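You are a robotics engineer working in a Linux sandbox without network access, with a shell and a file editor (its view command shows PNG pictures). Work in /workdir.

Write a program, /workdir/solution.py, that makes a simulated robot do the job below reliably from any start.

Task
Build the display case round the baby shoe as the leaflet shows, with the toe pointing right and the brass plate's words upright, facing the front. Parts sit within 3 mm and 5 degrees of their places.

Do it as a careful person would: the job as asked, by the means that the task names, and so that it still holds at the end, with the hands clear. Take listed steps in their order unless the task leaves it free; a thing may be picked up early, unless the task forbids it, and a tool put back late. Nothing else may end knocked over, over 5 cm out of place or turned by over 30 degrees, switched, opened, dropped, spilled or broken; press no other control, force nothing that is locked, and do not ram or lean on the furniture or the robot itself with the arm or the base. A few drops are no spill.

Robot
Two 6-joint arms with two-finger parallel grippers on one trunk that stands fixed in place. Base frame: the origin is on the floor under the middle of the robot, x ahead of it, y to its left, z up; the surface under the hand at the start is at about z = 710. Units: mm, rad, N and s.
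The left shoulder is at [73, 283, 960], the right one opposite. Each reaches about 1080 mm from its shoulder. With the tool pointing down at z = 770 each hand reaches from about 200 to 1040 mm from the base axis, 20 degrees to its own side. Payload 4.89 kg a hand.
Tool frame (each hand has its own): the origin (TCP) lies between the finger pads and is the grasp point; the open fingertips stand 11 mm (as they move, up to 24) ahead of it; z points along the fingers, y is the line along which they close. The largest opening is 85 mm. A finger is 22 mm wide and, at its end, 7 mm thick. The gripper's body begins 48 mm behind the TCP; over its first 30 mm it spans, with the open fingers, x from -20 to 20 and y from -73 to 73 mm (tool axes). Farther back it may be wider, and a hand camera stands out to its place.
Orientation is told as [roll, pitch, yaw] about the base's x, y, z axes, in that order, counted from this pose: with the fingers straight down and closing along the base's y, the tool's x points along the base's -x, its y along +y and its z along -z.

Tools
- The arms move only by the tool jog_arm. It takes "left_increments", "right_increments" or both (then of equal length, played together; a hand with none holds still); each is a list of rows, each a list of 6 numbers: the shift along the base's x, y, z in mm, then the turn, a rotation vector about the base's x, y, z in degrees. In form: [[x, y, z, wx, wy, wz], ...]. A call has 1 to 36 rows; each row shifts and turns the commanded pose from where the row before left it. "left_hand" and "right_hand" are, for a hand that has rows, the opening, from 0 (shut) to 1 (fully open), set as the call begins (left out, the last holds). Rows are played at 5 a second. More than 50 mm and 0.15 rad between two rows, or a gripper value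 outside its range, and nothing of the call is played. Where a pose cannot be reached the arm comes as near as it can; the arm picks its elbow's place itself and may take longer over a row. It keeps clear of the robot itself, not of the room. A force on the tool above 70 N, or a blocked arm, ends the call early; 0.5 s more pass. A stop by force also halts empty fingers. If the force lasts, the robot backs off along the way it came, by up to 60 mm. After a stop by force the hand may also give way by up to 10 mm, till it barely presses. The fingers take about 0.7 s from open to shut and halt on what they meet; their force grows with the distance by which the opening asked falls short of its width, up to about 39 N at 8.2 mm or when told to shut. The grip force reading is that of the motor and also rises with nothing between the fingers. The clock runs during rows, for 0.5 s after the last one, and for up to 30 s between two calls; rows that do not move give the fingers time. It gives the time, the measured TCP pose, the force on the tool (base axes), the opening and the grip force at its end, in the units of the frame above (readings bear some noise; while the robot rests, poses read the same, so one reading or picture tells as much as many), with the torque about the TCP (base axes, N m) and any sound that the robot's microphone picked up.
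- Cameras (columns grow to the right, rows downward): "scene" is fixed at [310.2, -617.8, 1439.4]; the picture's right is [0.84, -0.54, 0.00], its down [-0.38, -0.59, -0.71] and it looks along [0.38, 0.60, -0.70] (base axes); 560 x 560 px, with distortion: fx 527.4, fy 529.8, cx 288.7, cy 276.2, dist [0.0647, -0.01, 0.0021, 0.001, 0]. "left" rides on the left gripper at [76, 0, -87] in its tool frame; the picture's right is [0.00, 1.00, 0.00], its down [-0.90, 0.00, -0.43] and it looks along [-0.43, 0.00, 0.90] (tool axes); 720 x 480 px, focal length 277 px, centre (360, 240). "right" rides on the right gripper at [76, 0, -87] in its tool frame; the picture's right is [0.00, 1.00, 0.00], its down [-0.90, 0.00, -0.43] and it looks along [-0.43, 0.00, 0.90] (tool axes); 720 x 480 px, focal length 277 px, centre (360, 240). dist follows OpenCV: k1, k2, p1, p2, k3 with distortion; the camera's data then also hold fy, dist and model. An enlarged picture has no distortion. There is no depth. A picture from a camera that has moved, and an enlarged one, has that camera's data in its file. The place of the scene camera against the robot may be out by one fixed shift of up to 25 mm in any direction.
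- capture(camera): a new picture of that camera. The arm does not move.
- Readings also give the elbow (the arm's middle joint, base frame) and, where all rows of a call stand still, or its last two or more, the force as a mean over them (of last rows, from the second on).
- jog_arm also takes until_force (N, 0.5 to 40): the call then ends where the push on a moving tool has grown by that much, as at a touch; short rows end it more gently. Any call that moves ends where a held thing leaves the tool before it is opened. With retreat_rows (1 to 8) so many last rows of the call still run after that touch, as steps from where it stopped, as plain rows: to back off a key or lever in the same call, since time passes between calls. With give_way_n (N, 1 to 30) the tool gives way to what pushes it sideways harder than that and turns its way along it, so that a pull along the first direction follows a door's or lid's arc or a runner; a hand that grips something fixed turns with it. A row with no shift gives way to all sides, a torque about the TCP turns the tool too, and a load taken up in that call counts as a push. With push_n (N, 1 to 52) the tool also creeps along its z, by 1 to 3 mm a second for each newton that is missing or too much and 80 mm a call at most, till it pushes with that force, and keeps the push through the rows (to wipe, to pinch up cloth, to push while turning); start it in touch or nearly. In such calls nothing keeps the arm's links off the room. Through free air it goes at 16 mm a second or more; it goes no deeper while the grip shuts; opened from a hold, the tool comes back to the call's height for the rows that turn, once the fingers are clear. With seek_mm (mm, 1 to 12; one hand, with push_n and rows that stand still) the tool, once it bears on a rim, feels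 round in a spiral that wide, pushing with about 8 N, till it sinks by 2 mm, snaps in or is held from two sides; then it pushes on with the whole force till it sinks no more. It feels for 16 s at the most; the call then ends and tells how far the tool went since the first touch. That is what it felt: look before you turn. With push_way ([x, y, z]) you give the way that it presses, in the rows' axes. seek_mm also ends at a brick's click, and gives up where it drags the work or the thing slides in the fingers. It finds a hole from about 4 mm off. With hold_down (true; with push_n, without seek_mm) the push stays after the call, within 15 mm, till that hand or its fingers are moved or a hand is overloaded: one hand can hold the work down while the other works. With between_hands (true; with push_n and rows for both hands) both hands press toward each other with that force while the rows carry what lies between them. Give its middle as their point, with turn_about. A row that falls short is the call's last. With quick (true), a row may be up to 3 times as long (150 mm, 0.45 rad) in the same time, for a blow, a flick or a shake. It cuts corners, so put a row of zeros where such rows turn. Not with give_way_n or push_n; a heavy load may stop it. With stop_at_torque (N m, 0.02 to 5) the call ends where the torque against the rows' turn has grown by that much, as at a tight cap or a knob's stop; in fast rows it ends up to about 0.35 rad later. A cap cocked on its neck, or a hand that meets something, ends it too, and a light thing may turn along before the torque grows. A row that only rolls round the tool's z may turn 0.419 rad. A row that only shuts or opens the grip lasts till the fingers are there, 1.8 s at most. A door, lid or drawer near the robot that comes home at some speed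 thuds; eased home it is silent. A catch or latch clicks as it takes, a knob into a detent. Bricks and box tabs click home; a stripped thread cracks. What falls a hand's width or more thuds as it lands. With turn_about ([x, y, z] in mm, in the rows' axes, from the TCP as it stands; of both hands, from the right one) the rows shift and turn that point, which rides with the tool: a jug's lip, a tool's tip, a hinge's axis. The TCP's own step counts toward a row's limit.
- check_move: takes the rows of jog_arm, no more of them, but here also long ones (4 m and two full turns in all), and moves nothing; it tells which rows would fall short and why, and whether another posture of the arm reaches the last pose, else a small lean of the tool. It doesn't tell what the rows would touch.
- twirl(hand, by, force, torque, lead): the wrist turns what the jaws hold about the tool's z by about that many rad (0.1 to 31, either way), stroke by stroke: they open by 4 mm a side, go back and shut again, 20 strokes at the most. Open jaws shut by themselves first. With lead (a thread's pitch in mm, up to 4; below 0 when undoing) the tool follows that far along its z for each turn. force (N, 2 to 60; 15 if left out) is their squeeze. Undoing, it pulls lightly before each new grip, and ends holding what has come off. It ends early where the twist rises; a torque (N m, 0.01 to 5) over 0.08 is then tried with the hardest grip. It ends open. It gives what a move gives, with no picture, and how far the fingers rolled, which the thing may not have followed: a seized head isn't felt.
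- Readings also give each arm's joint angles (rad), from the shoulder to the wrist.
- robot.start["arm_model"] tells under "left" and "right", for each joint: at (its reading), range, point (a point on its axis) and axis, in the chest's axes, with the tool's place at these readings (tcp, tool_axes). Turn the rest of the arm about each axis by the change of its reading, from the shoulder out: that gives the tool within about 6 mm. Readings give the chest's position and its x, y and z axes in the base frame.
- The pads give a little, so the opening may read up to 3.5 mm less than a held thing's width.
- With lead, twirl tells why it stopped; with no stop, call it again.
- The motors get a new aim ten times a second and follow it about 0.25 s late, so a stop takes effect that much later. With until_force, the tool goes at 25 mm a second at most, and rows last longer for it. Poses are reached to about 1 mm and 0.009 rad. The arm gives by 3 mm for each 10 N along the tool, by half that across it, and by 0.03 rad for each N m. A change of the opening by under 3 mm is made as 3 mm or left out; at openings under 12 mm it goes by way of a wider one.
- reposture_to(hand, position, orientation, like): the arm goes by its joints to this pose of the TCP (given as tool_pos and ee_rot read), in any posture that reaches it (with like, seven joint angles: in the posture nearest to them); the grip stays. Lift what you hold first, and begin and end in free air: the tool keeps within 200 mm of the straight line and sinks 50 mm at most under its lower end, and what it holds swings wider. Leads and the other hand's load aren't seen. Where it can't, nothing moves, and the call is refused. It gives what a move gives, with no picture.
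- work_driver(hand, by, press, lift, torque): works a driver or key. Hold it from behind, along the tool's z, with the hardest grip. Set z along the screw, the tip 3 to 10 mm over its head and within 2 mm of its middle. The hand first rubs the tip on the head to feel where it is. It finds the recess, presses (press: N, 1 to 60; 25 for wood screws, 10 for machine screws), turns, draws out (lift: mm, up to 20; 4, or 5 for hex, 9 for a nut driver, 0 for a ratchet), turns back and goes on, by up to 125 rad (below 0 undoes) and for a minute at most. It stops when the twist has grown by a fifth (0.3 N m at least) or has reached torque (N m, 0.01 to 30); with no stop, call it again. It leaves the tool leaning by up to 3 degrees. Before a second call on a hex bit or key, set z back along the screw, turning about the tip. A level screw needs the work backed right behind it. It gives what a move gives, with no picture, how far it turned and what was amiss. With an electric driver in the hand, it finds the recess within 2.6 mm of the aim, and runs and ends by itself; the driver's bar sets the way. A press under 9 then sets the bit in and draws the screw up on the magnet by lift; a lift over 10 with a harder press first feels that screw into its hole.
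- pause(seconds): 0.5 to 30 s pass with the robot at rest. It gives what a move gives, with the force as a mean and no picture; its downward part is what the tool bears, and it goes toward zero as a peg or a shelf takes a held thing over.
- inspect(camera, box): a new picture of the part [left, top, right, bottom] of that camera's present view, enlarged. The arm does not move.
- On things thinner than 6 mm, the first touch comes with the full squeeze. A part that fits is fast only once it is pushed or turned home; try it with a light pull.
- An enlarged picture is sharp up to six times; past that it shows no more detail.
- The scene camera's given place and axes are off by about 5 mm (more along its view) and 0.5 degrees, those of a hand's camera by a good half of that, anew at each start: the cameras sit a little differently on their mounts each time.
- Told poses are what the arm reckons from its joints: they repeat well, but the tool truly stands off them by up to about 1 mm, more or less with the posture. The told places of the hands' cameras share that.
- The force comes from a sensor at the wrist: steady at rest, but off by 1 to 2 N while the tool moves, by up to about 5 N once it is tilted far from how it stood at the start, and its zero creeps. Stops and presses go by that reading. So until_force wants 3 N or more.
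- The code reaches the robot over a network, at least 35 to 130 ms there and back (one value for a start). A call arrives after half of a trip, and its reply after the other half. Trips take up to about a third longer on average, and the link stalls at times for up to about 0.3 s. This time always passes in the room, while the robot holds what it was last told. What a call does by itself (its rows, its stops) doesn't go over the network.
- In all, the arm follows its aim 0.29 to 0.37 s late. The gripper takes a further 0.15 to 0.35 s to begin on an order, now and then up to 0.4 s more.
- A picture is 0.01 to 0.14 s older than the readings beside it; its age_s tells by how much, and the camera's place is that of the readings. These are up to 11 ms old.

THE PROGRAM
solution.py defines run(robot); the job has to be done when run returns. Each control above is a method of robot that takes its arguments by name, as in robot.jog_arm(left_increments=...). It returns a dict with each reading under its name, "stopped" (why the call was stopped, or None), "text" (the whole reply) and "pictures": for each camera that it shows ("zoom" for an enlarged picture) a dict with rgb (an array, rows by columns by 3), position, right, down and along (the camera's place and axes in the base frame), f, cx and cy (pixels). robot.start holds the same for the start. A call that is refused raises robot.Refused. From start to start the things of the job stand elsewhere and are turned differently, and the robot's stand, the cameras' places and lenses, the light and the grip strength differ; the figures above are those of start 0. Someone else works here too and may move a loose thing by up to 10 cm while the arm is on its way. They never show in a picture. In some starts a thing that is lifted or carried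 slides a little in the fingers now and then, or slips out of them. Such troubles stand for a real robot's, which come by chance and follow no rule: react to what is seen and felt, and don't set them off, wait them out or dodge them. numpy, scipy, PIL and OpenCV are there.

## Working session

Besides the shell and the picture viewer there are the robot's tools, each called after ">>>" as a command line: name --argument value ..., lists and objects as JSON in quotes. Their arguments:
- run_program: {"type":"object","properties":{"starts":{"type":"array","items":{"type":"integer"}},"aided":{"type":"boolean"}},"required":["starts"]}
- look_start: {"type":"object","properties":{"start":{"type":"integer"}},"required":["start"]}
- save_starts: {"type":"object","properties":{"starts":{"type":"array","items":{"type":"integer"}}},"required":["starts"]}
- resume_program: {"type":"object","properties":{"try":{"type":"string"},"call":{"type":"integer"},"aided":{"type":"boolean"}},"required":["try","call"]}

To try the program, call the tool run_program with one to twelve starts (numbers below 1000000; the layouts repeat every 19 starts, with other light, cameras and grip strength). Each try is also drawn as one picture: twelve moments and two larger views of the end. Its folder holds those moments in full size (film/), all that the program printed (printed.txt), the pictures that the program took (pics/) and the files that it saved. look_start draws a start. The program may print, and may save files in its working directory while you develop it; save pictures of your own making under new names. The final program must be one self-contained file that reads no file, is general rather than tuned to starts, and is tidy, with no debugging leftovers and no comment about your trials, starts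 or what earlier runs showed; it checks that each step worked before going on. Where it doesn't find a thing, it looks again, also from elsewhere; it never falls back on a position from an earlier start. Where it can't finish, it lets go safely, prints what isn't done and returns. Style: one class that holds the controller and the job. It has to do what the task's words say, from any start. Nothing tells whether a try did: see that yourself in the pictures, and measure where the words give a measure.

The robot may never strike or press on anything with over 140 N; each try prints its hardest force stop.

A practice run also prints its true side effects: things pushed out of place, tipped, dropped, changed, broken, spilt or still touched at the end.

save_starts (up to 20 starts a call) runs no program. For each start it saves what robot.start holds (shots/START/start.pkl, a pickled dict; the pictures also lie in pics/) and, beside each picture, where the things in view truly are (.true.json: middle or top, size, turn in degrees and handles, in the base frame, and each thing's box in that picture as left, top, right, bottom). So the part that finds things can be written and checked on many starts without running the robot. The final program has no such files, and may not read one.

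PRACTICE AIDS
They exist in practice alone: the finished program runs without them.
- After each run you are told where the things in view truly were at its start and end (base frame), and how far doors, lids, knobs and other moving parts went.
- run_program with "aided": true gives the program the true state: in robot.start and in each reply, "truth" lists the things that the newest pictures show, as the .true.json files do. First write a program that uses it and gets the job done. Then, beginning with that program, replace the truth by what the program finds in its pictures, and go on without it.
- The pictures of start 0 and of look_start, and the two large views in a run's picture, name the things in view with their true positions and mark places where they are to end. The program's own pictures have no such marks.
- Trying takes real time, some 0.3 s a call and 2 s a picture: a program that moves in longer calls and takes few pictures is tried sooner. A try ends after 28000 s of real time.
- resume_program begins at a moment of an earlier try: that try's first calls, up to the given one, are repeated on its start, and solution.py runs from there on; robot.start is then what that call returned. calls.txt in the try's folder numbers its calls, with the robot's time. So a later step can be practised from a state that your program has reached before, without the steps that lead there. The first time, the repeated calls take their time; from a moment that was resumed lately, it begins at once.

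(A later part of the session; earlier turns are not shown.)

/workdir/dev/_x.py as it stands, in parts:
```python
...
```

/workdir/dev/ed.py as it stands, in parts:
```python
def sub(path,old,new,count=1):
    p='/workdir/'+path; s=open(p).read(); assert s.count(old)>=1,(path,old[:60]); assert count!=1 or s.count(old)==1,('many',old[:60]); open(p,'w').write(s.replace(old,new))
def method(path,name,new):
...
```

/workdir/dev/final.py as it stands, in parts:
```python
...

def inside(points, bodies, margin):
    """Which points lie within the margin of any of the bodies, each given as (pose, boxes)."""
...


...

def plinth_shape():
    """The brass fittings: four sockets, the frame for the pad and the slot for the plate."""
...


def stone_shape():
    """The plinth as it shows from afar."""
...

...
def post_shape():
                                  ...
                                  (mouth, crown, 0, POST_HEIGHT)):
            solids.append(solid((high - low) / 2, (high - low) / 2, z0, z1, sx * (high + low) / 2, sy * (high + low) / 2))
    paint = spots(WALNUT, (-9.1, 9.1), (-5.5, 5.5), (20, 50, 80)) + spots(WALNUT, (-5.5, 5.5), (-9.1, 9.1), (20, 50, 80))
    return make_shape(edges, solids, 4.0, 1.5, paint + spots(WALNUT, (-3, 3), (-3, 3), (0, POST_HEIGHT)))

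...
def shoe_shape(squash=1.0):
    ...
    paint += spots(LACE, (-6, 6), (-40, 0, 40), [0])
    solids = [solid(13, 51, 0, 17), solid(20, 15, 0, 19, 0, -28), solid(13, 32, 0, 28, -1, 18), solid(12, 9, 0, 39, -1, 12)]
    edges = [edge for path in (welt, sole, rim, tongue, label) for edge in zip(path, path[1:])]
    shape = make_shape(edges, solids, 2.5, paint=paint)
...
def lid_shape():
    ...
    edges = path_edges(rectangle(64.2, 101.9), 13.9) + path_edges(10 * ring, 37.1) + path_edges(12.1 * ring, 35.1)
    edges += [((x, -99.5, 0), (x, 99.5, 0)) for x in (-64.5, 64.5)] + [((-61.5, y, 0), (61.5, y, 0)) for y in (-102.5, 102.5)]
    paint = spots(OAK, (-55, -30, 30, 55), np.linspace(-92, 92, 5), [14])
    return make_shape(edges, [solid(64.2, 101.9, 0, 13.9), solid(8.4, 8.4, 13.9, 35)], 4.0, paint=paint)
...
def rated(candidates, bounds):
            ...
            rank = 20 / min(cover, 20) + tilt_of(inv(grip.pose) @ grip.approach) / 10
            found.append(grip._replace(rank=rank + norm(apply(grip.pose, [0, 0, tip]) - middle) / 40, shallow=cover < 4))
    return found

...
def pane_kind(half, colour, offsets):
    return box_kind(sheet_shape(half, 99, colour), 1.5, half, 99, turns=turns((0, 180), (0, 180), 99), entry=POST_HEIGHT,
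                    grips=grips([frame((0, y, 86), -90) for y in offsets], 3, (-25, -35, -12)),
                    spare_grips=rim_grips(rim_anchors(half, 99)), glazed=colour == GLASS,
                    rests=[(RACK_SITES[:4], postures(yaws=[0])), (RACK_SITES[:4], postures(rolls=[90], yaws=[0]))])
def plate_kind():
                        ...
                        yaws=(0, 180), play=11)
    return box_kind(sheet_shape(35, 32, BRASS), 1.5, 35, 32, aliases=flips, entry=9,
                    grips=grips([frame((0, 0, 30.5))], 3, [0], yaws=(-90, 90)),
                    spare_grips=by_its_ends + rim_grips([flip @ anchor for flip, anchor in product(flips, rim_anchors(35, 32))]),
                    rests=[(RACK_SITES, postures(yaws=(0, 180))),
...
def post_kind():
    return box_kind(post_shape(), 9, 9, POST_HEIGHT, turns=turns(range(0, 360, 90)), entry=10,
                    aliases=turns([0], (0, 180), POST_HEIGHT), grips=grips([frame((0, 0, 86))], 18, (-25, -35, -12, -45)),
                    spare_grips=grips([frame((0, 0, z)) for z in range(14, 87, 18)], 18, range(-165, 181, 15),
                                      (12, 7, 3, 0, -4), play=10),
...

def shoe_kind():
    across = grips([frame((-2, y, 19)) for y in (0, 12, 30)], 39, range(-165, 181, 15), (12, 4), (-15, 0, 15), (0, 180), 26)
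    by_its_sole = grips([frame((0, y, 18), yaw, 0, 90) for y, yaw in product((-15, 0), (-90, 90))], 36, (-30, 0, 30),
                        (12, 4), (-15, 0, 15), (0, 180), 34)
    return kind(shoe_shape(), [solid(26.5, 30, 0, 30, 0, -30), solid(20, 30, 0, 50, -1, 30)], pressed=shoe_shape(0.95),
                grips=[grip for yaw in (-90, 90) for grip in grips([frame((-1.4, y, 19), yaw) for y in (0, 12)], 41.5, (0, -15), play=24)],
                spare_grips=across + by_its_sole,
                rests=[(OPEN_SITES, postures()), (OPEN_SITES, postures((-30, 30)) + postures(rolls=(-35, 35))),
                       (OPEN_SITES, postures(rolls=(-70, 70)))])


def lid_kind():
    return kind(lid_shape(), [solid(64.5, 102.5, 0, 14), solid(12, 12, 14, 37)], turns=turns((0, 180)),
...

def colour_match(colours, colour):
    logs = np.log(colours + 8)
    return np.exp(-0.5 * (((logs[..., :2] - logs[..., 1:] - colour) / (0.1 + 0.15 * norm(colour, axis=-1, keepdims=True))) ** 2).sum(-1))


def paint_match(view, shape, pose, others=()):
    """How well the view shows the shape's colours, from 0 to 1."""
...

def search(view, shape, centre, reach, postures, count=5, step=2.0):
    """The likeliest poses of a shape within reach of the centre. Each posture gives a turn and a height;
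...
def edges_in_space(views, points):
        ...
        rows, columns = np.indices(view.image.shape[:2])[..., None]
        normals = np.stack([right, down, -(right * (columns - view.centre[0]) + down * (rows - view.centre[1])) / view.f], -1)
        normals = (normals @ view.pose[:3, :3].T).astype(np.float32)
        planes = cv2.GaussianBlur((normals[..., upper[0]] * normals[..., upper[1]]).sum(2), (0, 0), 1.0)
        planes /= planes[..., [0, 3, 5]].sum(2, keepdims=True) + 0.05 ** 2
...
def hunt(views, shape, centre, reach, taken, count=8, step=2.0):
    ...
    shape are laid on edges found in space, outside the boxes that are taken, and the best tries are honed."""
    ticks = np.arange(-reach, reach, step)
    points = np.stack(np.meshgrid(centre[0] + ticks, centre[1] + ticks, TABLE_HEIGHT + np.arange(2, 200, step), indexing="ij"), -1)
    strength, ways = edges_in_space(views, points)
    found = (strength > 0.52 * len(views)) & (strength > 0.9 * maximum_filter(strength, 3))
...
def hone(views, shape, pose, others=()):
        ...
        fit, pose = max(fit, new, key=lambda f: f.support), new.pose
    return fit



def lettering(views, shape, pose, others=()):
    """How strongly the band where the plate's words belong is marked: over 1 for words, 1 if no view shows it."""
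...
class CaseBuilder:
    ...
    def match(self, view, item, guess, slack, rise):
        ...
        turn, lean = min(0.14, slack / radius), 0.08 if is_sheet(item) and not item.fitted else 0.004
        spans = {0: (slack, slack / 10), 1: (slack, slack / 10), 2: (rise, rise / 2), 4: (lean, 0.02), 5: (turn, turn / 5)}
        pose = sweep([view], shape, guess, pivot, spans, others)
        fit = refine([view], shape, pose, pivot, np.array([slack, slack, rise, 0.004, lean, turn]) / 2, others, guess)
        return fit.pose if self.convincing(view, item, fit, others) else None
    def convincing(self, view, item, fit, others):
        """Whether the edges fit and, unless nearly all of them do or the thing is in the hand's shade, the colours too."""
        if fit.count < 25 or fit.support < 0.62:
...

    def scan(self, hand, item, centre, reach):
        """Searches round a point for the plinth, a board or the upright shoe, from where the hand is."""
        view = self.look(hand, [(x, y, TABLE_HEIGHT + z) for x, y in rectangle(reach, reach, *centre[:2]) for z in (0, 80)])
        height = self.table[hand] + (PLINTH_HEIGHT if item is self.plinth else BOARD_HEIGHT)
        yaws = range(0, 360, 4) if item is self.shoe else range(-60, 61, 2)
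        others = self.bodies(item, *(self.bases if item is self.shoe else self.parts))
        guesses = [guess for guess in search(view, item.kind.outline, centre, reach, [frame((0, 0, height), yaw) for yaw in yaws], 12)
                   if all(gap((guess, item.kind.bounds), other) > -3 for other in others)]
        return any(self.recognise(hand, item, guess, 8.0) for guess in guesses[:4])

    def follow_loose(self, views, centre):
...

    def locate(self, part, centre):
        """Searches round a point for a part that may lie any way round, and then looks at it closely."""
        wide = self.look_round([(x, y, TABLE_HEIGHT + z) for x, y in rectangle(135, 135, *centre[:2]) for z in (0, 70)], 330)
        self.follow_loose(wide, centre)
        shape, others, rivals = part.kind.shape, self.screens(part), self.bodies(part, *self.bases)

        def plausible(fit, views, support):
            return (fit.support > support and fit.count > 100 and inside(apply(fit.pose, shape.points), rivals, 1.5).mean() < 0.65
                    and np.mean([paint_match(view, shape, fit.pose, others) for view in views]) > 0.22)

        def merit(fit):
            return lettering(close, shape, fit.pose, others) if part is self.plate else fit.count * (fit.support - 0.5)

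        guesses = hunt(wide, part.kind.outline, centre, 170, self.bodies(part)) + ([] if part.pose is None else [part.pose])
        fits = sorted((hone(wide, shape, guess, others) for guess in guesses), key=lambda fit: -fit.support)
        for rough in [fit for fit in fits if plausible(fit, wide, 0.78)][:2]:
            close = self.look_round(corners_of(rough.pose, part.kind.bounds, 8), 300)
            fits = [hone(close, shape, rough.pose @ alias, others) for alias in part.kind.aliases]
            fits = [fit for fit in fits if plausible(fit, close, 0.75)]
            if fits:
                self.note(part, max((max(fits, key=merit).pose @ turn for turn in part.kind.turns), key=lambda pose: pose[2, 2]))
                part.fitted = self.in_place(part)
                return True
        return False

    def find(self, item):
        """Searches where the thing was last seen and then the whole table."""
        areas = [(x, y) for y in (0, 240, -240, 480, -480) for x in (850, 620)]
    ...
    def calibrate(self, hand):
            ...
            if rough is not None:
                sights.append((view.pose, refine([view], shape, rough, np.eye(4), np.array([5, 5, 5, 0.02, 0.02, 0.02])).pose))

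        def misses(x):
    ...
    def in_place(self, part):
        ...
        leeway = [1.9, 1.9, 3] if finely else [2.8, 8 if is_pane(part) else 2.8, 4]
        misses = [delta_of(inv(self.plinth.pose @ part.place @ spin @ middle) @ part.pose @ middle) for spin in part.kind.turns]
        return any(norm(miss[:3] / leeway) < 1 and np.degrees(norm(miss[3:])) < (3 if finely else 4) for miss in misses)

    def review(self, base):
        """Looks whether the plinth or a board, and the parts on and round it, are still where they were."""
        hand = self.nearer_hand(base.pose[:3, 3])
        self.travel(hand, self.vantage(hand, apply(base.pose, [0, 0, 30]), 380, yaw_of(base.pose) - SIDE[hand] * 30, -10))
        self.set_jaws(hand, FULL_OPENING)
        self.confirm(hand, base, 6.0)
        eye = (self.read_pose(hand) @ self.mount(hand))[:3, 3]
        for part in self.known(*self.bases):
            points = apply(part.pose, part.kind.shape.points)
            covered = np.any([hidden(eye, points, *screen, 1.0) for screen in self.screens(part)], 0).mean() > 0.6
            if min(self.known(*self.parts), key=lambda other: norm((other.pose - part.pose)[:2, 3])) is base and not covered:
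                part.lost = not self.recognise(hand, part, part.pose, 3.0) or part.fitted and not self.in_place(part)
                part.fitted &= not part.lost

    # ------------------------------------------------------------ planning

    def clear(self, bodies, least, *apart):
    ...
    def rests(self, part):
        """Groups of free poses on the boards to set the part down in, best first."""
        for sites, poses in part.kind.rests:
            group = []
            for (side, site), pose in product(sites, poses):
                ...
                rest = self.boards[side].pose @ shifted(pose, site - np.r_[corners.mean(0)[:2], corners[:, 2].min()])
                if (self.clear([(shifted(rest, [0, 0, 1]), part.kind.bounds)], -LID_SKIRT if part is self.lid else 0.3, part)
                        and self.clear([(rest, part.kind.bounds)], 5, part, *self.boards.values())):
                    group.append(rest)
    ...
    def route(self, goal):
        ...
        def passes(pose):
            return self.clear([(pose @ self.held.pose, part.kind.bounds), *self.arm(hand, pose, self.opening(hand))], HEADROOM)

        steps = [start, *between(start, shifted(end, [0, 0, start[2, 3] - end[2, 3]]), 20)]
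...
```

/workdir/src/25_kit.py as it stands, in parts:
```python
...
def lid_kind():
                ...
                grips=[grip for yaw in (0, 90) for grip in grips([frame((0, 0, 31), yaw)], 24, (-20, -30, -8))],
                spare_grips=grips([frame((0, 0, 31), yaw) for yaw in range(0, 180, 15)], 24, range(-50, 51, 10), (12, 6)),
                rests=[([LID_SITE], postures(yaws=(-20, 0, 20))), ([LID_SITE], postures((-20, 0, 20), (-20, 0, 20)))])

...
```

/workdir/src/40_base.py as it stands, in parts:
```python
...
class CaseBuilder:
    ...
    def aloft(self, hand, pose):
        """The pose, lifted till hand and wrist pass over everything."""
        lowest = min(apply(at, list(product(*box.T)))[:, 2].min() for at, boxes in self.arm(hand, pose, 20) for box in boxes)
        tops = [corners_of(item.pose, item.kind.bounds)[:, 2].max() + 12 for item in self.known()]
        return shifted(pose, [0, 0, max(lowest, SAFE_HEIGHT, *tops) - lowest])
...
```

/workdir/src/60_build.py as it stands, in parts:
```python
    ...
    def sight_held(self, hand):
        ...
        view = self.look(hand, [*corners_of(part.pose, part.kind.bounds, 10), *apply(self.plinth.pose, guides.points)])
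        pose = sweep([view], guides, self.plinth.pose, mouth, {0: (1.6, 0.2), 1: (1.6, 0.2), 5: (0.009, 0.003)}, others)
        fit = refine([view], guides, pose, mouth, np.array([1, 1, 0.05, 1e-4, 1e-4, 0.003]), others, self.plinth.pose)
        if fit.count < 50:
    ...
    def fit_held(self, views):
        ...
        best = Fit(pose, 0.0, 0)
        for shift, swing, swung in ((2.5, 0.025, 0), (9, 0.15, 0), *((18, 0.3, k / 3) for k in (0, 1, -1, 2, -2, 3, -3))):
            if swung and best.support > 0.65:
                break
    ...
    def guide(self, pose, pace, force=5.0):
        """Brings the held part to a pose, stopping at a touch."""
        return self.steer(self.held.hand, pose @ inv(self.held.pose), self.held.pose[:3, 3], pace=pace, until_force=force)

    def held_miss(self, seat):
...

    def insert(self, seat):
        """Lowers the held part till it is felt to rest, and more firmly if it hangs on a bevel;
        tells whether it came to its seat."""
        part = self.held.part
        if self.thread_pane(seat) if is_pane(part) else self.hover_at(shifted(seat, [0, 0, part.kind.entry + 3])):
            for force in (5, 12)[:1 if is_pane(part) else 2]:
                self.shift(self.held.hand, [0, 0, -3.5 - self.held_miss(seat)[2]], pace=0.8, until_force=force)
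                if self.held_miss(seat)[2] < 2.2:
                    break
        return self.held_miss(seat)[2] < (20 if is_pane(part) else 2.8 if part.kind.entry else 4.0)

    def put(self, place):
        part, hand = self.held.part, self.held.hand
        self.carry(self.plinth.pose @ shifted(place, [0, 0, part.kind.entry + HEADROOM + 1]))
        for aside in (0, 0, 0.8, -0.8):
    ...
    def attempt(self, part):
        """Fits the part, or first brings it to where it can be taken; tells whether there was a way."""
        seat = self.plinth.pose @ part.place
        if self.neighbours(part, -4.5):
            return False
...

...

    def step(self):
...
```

```bash
cd /workdir/dev; cp -r ../src src_025; cat > _e.py <<'E'
from ed import *
import re
S='src/20_shapes.py'
p='/workdir/'+S; s=open(p).read(); a=s.index('def plinth_shape'); b=s.index('def stone_shape'); open(p,'w').write(s[:a]+re.sub(r'\bgap\b','slit',s[a:b])+s[b:])
sub(S,'''            solids.append(solid((high - low) / 2, (high - low) / 2, z0, z1, sx * (high + low) / 2, sy * (high + low) / 2))
    paint = spots(WALNUT, (-9.1, 9.1), (-5.5, 5.5), (20, 50, 80)) + spots(WALNUT, (-5.5, 5.5), (-9.1, 9.1), (20, 50, 80))
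''','''            size, middle = (high - low) / 2, (high + low) / 2
            solids.append(solid(size, size, z0, z1, sx * middle, sy * middle))
    faces, ribs = (-9.1, 9.1), (-5.5, 5.5)
    paint = spots(WALNUT, faces, ribs, (20, 50, 80)) + spots(WALNUT, ribs, faces, (20, 50, 80))
''')
sub(S,'''solid(20, 15, 0, 19, 0, -28), solid(13, 32''','''solid(20, 15, 0, 19, 0, -28),
              solid(13, 32''')
sub(S,''' for x in (-64.5, 64.5)] + [((-61.5''',''' for x in (-64.5, 64.5)]
    edges += [((-61.5''')
K='src/25_kit.py'
sub(K,'''            found.append(grip._replace(rank=rank + norm(apply(grip.pose, [0, 0, tip]) - middle) / 40, shallow=cover < 4))
''','''            rank += norm(apply(grip.pose, [0, 0, tip]) - middle) / 40
            found.append(grip._replace(rank=rank, shallow=cover < 4))
''')
sub(K,'''    return box_kind(sheet_shape(half, 99, colour), 1.5, half, 99, turns=turns((0, 180), (0, 180), 99), entry=POST_HEIGHT,
''','''    return box_kind(sheet_shape(half, 99, colour), 1.5, half, 99,
                    turns=turns((0, 180), (0, 180), 99), entry=POST_HEIGHT,
''')
sub(K,'''    return box_kind(sheet_shape(35, 32, BRASS)''','''    by_its_rim = rim_grips([flip @ anchor for flip, anchor in product(flips, rim_anchors(35, 32))])
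    return box_kind(sheet_shape(35, 32, BRASS)''')
sub(K,'by_its_ends + rim_grips([flip @ anchor for flip, anchor in product(flips, rim_anchors(35, 32))]),','by_its_ends + by_its_rim,')
sub(K,'(0, 180), POST_HEIGHT), grips=grips(','(0, 180), POST_HEIGHT),\n                    grips=grips(')
method(K,'shoe_kind','''def shoe_kind():
    by_its_waist = [grip for yaw in (-90, 90)
                    for grip in grips([frame((-1.4, y, 19), yaw) for y in (0, 12)], 41.5, (0, -15), play=24)]
    across = grips([frame((-2, y, 19)) for y in (0, 12, 30)], 39, range(-165, 181, 15),
                   (12, 4), (-15, 0, 15), (0, 180), 26)
    by_its_sole = grips([frame((0, y, 18), yaw, 0, 90) for y, yaw in product((-15, 0), (-90, 90))], 36, (-30, 0, 30),
                        (12, 4), (-15, 0, 15), (0, 180), 34)
    return kind(shoe_shape(), [solid(26.5, 30, 0, 30, 0, -30), solid(20, 30, 0, 50, -1, 30)], pressed=shoe_shape(0.95),
                grips=by_its_waist, spare_grips=across + by_its_sole,
                rests=[(OPEN_SITES, postures()), (OPEN_SITES, postures((-30, 30)) + postures(rolls=(-35, 35))),
                       (OPEN_SITES, postures(rolls=(-70, 70)))])
''')
V='src/30_vision.py'
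method(V,'colour_match','''def colour_match(colours, colour):
    """How near pixels come to a colour, whatever their brightness."""
    logs = np.log(colours + 8)
    spread = 0.1 + 0.15 * norm(colour, axis=-1, keepdims=True)
    return np.exp(-0.5 * (((logs[..., :2] - logs[..., 1:] - colour) / spread) ** 2).sum(-1))
''')
p='/workdir/'+V; s=open(p).read(); a=s.index('def search'); s=s[:a]+re.sub(r'\bkinds\b','headings',re.sub(r'\bkind\b','key',s[a:])); open(p,'w').write(s)
sub(V,'''    def feature(height, key):
''','''    def feature(height, key):
        """A map of a colour, of upright edges or of edges that run in one of twelve headings."""
''')
Lc='src/35_locate.py'
sub(Lc,'''        normals = np.stack([right, down, -(right * (columns - view.centre[0]) + down * (rows - view.centre[1])) / view.f], -1)
        normals = (normals @ view.pose[:3, :3].T).astype(np.float32)
''','''        ahead = -(right * (columns - view.centre[0]) + down * (rows - view.centre[1])) / view.f
        normals = (np.stack([right, down, ahead], -1) @ view.pose[:3, :3].T).astype(np.float32)
''')
sub(Lc,'''    ticks = np.arange(-reach, reach, step)
    points = np.stack(np.meshgrid(centre[0] + ticks, centre[1] + ticks, TABLE_HEIGHT + np.arange(2, 200, step), indexing="ij"), -1)
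''','''    ticks, heights = np.arange(-reach, reach, step), TABLE_HEIGHT + np.arange(2, 200, step)
    points = np.stack(np.meshgrid(centre[0] + ticks, centre[1] + ticks, heights, indexing="ij"), -1)
''')
sub(Lc,'    return fit\n\n\n\n','    return fit\n\n\n')
B='src/40_base.py'
sub(B,'''        lowest = min(apply(at, list(product(*box.T)))[:, 2].min() for at, boxes in self.arm(hand, pose, 20) for box in boxes)
''','''        lowest = min(corners_of(at, box[None])[:, 2].min() for at, boxes in self.arm(hand, pose, 20) for box in boxes)
''')
F='src/50_find.py'
method(F,'note','''    def bears(self, base, part):
        """Whether the part is built on the plinth or stands on a board."""
        if base is self.plinth:
            return part.fitted
        return (np.abs(apply(inv(base.pose), part.pose[:3, 3])) < [150, 120, 7]).all()

    def note(self, item, pose):
        """Notes a thing's pose; what the plinth or a board bears goes with it."""
        if item.place is None and item.pose is not None:
            for part in self.known(*self.bases):
                if self.bears(item, part):
                    part.pose = pose @ inv(item.pose) @ part.pose
        item.pose, item.lost = pose, False
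''')
sub(F,'''        spans = {0: (slack, slack / 10), 1: (slack, slack / 10), 2: (rise, rise / 2), 4: (lean, 0.02), 5: (turn, turn / 5)}
''','''        spans = {0: (slack, slack / 10), 1: (slack, slack / 10), 2: (rise, rise / 2),
                 4: (lean, 0.02), 5: (turn, turn / 5)}
''')
sub(F,'''"""Whether the edges fit and, unless nearly all of them do or the thing is in the hand's shade, the colours too."""''','''"""Whether the edges fit, and the colours too unless nearly all edges do or the hand shades the thing."""''')
method(F,'scan','''    def scan(self, hand, item, centre, reach):
        """Searches round a point for the plinth, a board or the upright shoe, from where the hand is."""
        view = self.look(hand, table_patch(centre, reach, 80))
        height = self.table[hand] + (PLINTH_HEIGHT if item is self.plinth else BOARD_HEIGHT)
        yaws = range(0, 360, 4) if item is self.shoe else range(-60, 61, 2)
        others = self.bodies(item, *(self.bases if item is self.shoe else self.parts))
        guesses = search(view, item.kind.outline, centre, reach, [frame((0, 0, height), yaw) for yaw in yaws], 12)
        guesses = [guess for guess in guesses if all(gap((guess, item.kind.bounds), other) > -3 for other in others)]
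        return any(self.recognise(hand, item, guess, 8.0) for guess in guesses[:4])
''')
sub('src/10_geometry.py','''def inside(points''','''def table_patch(centre, reach, height):
    """The corners of the room over a square of the table."""
    return corners_of(frame((*centre[:2], TABLE_HEIGHT)), np.array([solid(reach, reach, 0, height)]))


def inside(points''')
method(F,'locate','''    def locate(self, part, centre):
        """Searches round a point for a part that may lie any way round, and then looks at it closely."""
        wide = self.look_round(table_patch(centre, 135, 70), 330)
        self.follow_loose(wide, centre)
        shape, others, rivals = part.kind.shape, self.screens(part), self.bodies(part, *self.bases)

        def plausible(fit, views, support):
            return (fit.support > support and fit.count > 100
                    and inside(apply(fit.pose, shape.points), rivals, 1.5).mean() < 0.65
                    and np.mean([paint_match(view, shape, fit.pose, others) for view in views]) > 0.22)

        def merit(fit):
            return lettering(close, shape, fit.pose, others) if part is self.plate else fit.count * (fit.support - 0.5)

        guesses = hunt(wide, part.kind.outline, centre, 170, self.bodies(part))
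        if part.pose is not None:
            guesses.append(part.pose)
        fits = sorted((hone(wide, shape, guess, others) for guess in guesses), key=lambda fit: -fit.support)
        for rough in [fit for fit in fits if plausible(fit, wide, 0.78)][:2]:
            close = self.look_round(corners_of(rough.pose, part.kind.bounds, 8), 300)
            fits = [hone(close, shape, rough.pose @ alias, others) for alias in part.kind.aliases]
            if best := max((fit for fit in fits if plausible(fit, close, 0.75)), key=merit, default=None):
                self.note(part, min((best.pose @ turn for turn in part.kind.turns), key=tilt_of))
                part.fitted = self.in_place(part)
                return True
        return False
''')
sub(F,'''                sights.append((view.pose, refine([view], shape, rough, np.eye(4), np.array([5, 5, 5, 0.02, 0.02, 0.02])).pose))
''','''                fit = refine([view], shape, rough, np.eye(4), np.array([5, 5, 5, 0.02, 0.02, 0.02]))
                sights.append((view.pose, fit.pose))
''')
sub(F,'''        misses = [delta_of(inv(self.plinth.pose @ part.place @ spin @ middle) @ part.pose @ middle) for spin in part.kind.turns]
''','''        seat = self.plinth.pose @ part.place
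        misses = [delta_of(inv(seat @ turn @ middle) @ part.pose @ middle) for turn in part.kind.turns]
''')
method(F,'review','''    def review(self, base):
        """Looks whether the plinth or a board, and the parts on and round it, are still where they were."""
        hand, middle = self.nearer_hand(base.pose[:3, 3]), apply(base.pose, [0, 0, 30])
        self.travel(hand, self.vantage(hand, middle, 380, yaw_of(base.pose) - SIDE[hand] * 30, -10))
        self.set_jaws(hand, FULL_OPENING)
        self.confirm(hand, base, 6.0)
        eye = (self.read_pose(hand) @ self.mount(hand))[:3, 3]
        for part in self.known(*self.bases):
            nearest = min(self.known(*self.parts), key=lambda other: norm((other.pose - part.pose)[:2, 3]))
            points = apply(part.pose, part.kind.shape.points)
            covered = np.any([hidden(eye, points, *screen, 1.0) for screen in self.screens(part)], 0).mean() > 0.6
            if nearest is not base or covered:
                continue
            if not self.recognise(hand, part, part.pose, 3.0) or (part.fitted and not self.in_place(part)):
                part.lost, part.fitted = True, False
''')
P='src/55_plan.py'
sub(P,'''                if (self.clear([(shifted(rest, [0, 0, 1]), part.kind.bounds)], -LID_SKIRT if part is self.lid else 0.3, part)
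''','''                if (self.clear([(shifted(rest, [0, 0, 1]), part.kind.bounds)], least, part)
''')
sub(P,'''        for sites, poses in part.kind.rests:
''','''        least = -LID_SKIRT if part is self.lid else 0.3
        for sites, poses in part.kind.rests:
''')
sub(P,'''            return self.clear([(pose @ self.held.pose, part.kind.bounds), *self.arm(hand, pose, self.opening(hand))], HEADROOM)
''','''            load = pose @ self.held.pose, part.kind.bounds
            return self.clear([load, *self.arm(hand, pose, self.opening(hand))], HEADROOM)
''')
D='src/60_build.py'
sub(D,'''        pose = sweep([view], guides, self.plinth.pose, mouth, {0: (1.6, 0.2), 1: (1.6, 0.2), 5: (0.009, 0.003)}, others)
''','''        spans = {0: (1.6, 0.2), 1: (1.6, 0.2), 5: (0.009, 0.003)}
        pose = sweep([view], guides, self.plinth.pose, mouth, spans, others)
''')
sub(D,'''        for shift, swing, swung in ((2.5, 0.025, 0), (9, 0.15, 0), *((18, 0.3, k / 3) for k in (0, 1, -1, 2, -2, 3, -3))):
''','''        ever_wider = [(2.5, 0.025, 0), (9, 0.15, 0)] + [(18, 0.3, k / 3) for k in (0, 1, -1, 2, -2, 3, -3)]
        for shift, swing, swung in ever_wider:
''')
sub(D,'''        return self.steer(self.held.hand, pose @ inv(self.held.pose), self.held.pose[:3, 3], pace=pace, until_force=force)
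''','''        held = self.held
        return self.steer(held.hand, pose @ inv(held.pose), held.pose[:3, 3], pace=pace, until_force=force)
''')
method(D,'insert','''    def insert(self, seat):
        """Lowers the held part till it is felt to rest, and any but a pane more firmly if it hangs on a bevel.
        Tells whether it came to its seat, or a pane so near that the grooves see to the rest."""
        part = self.held.part
        if is_pane(part):
            ready, forces, leeway = self.thread_pane(seat), [5], 20
        else:
            ready = self.hover_at(shifted(seat, [0, 0, part.kind.entry + 3]))
            forces, leeway = [5, 12], 2.8 if part.kind.entry else 4.0
        for force in forces:
            if ready and self.held_miss(seat)[2] > (2.2 if force > 5 else 0):
                self.shift(self.held.hand, [0, 0, -3.5 - self.held_miss(seat)[2]], pace=0.8, until_force=force)
        return self.held_miss(seat)[2] < leeway
''')
method(D,'advance','''    def advance(self, due):
        """Gets on with one of the parts of a step of the leaflet, or else moves what stands in their way."""
        if any(self.attempt(part) for part in due):
            return
        if not any(self.rescue(other) for other in self.neighbours(due[0], 30)):
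            raise self.lose(due[0], "lies where no grip can take it")
''')
E
python _e.py; cd ..; echo "SEED=1; NDROPS=3; CAP=6000; WEIGHTS=[1,2,1,.5,.5,.5,.5,1.2,1,1,1,3]" > dev/_x.py; dev/mk.sh dev/inject.py dev/_x.py; awk 'length>120{print FILENAME":"FNR": "length}' src/*.py; python -m pyflakes dev/final.py 2>&1 | head; cd dev; python t_plan.py | head -4
```

```text
1729 dev/final.py
src/25_kit.py:122: 122
src/30_vision.py:188: 121
python3.13: No module named pyflakes
0 0 0 l-89/-89/3 r100/91/0 r-77/91/0 l1/1/0 l1/1/0 l1/1/0 l1/1/0 l-89/-89/0 l-89/-89/0 l-89/1/0 l-89/1/0 r10/1/0 0.4s
1 100 0 l-84/-94/3 r95/86/0 r26/-94/0 l6/-4/0 l6/-4/0 l6/-4/0 l6/-4/0 l-84/-94/0 l-84/-94/0 l-84/-4/0 l-84/-4/0 r5/-4/0 0.4s
2 0 0 l-89/-97/3 r91/83/0 r113/83/0 l1/-7/0 l1/-7/0 l1/-7/0 l1/-7/0 l-89/-97/0 l-89/-97/0 l-89/-7/0 l-89/-7/0 r1/-7/0 0.4s
3 40 10 l-92/-92/3 r86/88/0 r19/88/0 l-2/-2/0 l-2/-2/0 l-2/-2/0 l-2/-2/0 l-92/-92/0 l-92/-92/0 l-92/-2/0 l-92/-2/0 r-4/-2/0 0.4s
```

```bash
cd /workdir/dev; cat > _e.py <<'E'
from ed import *
sub('src/60_build.py','''        for force in forces:
            if ready and self.held_miss(seat)[2] > (2.2 if force > 5 else 0):
                self.shift(self.held.hand, [0, 0, -3.5 - self.held_miss(seat)[2]], pace=0.8, until_force=force)
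''','''        for force in forces if ready else []:
            self.shift(self.held.hand, [0, 0, -3.5 - self.held_miss(seat)[2]], pace=0.8, until_force=force)
            if self.held_miss(seat)[2] < 2.2:
                break
''')
sub('src/25_kit.py','range(0, 180, 15)], 24, range(-50','range(0, 180, 15)], 24,\n                                  range(-50')
sub('src/30_vision.py','''        for points, keys, weight in ((shape.points[seen], headings, 1.0), (shown[:, :3], map(tuple, shown[:, 3:]), 0.5)):
''','''        colours = map(tuple, shown[:, 3:])
        for points, keys, weight in ((shape.points[seen], headings, 1.0), (shown[:, :3], colours, 0.5)):
''')
E
python _e.py; cd ..; dev/mk.sh dev/inject.py dev/_x.py
```

```text
1732 dev/final.py
```

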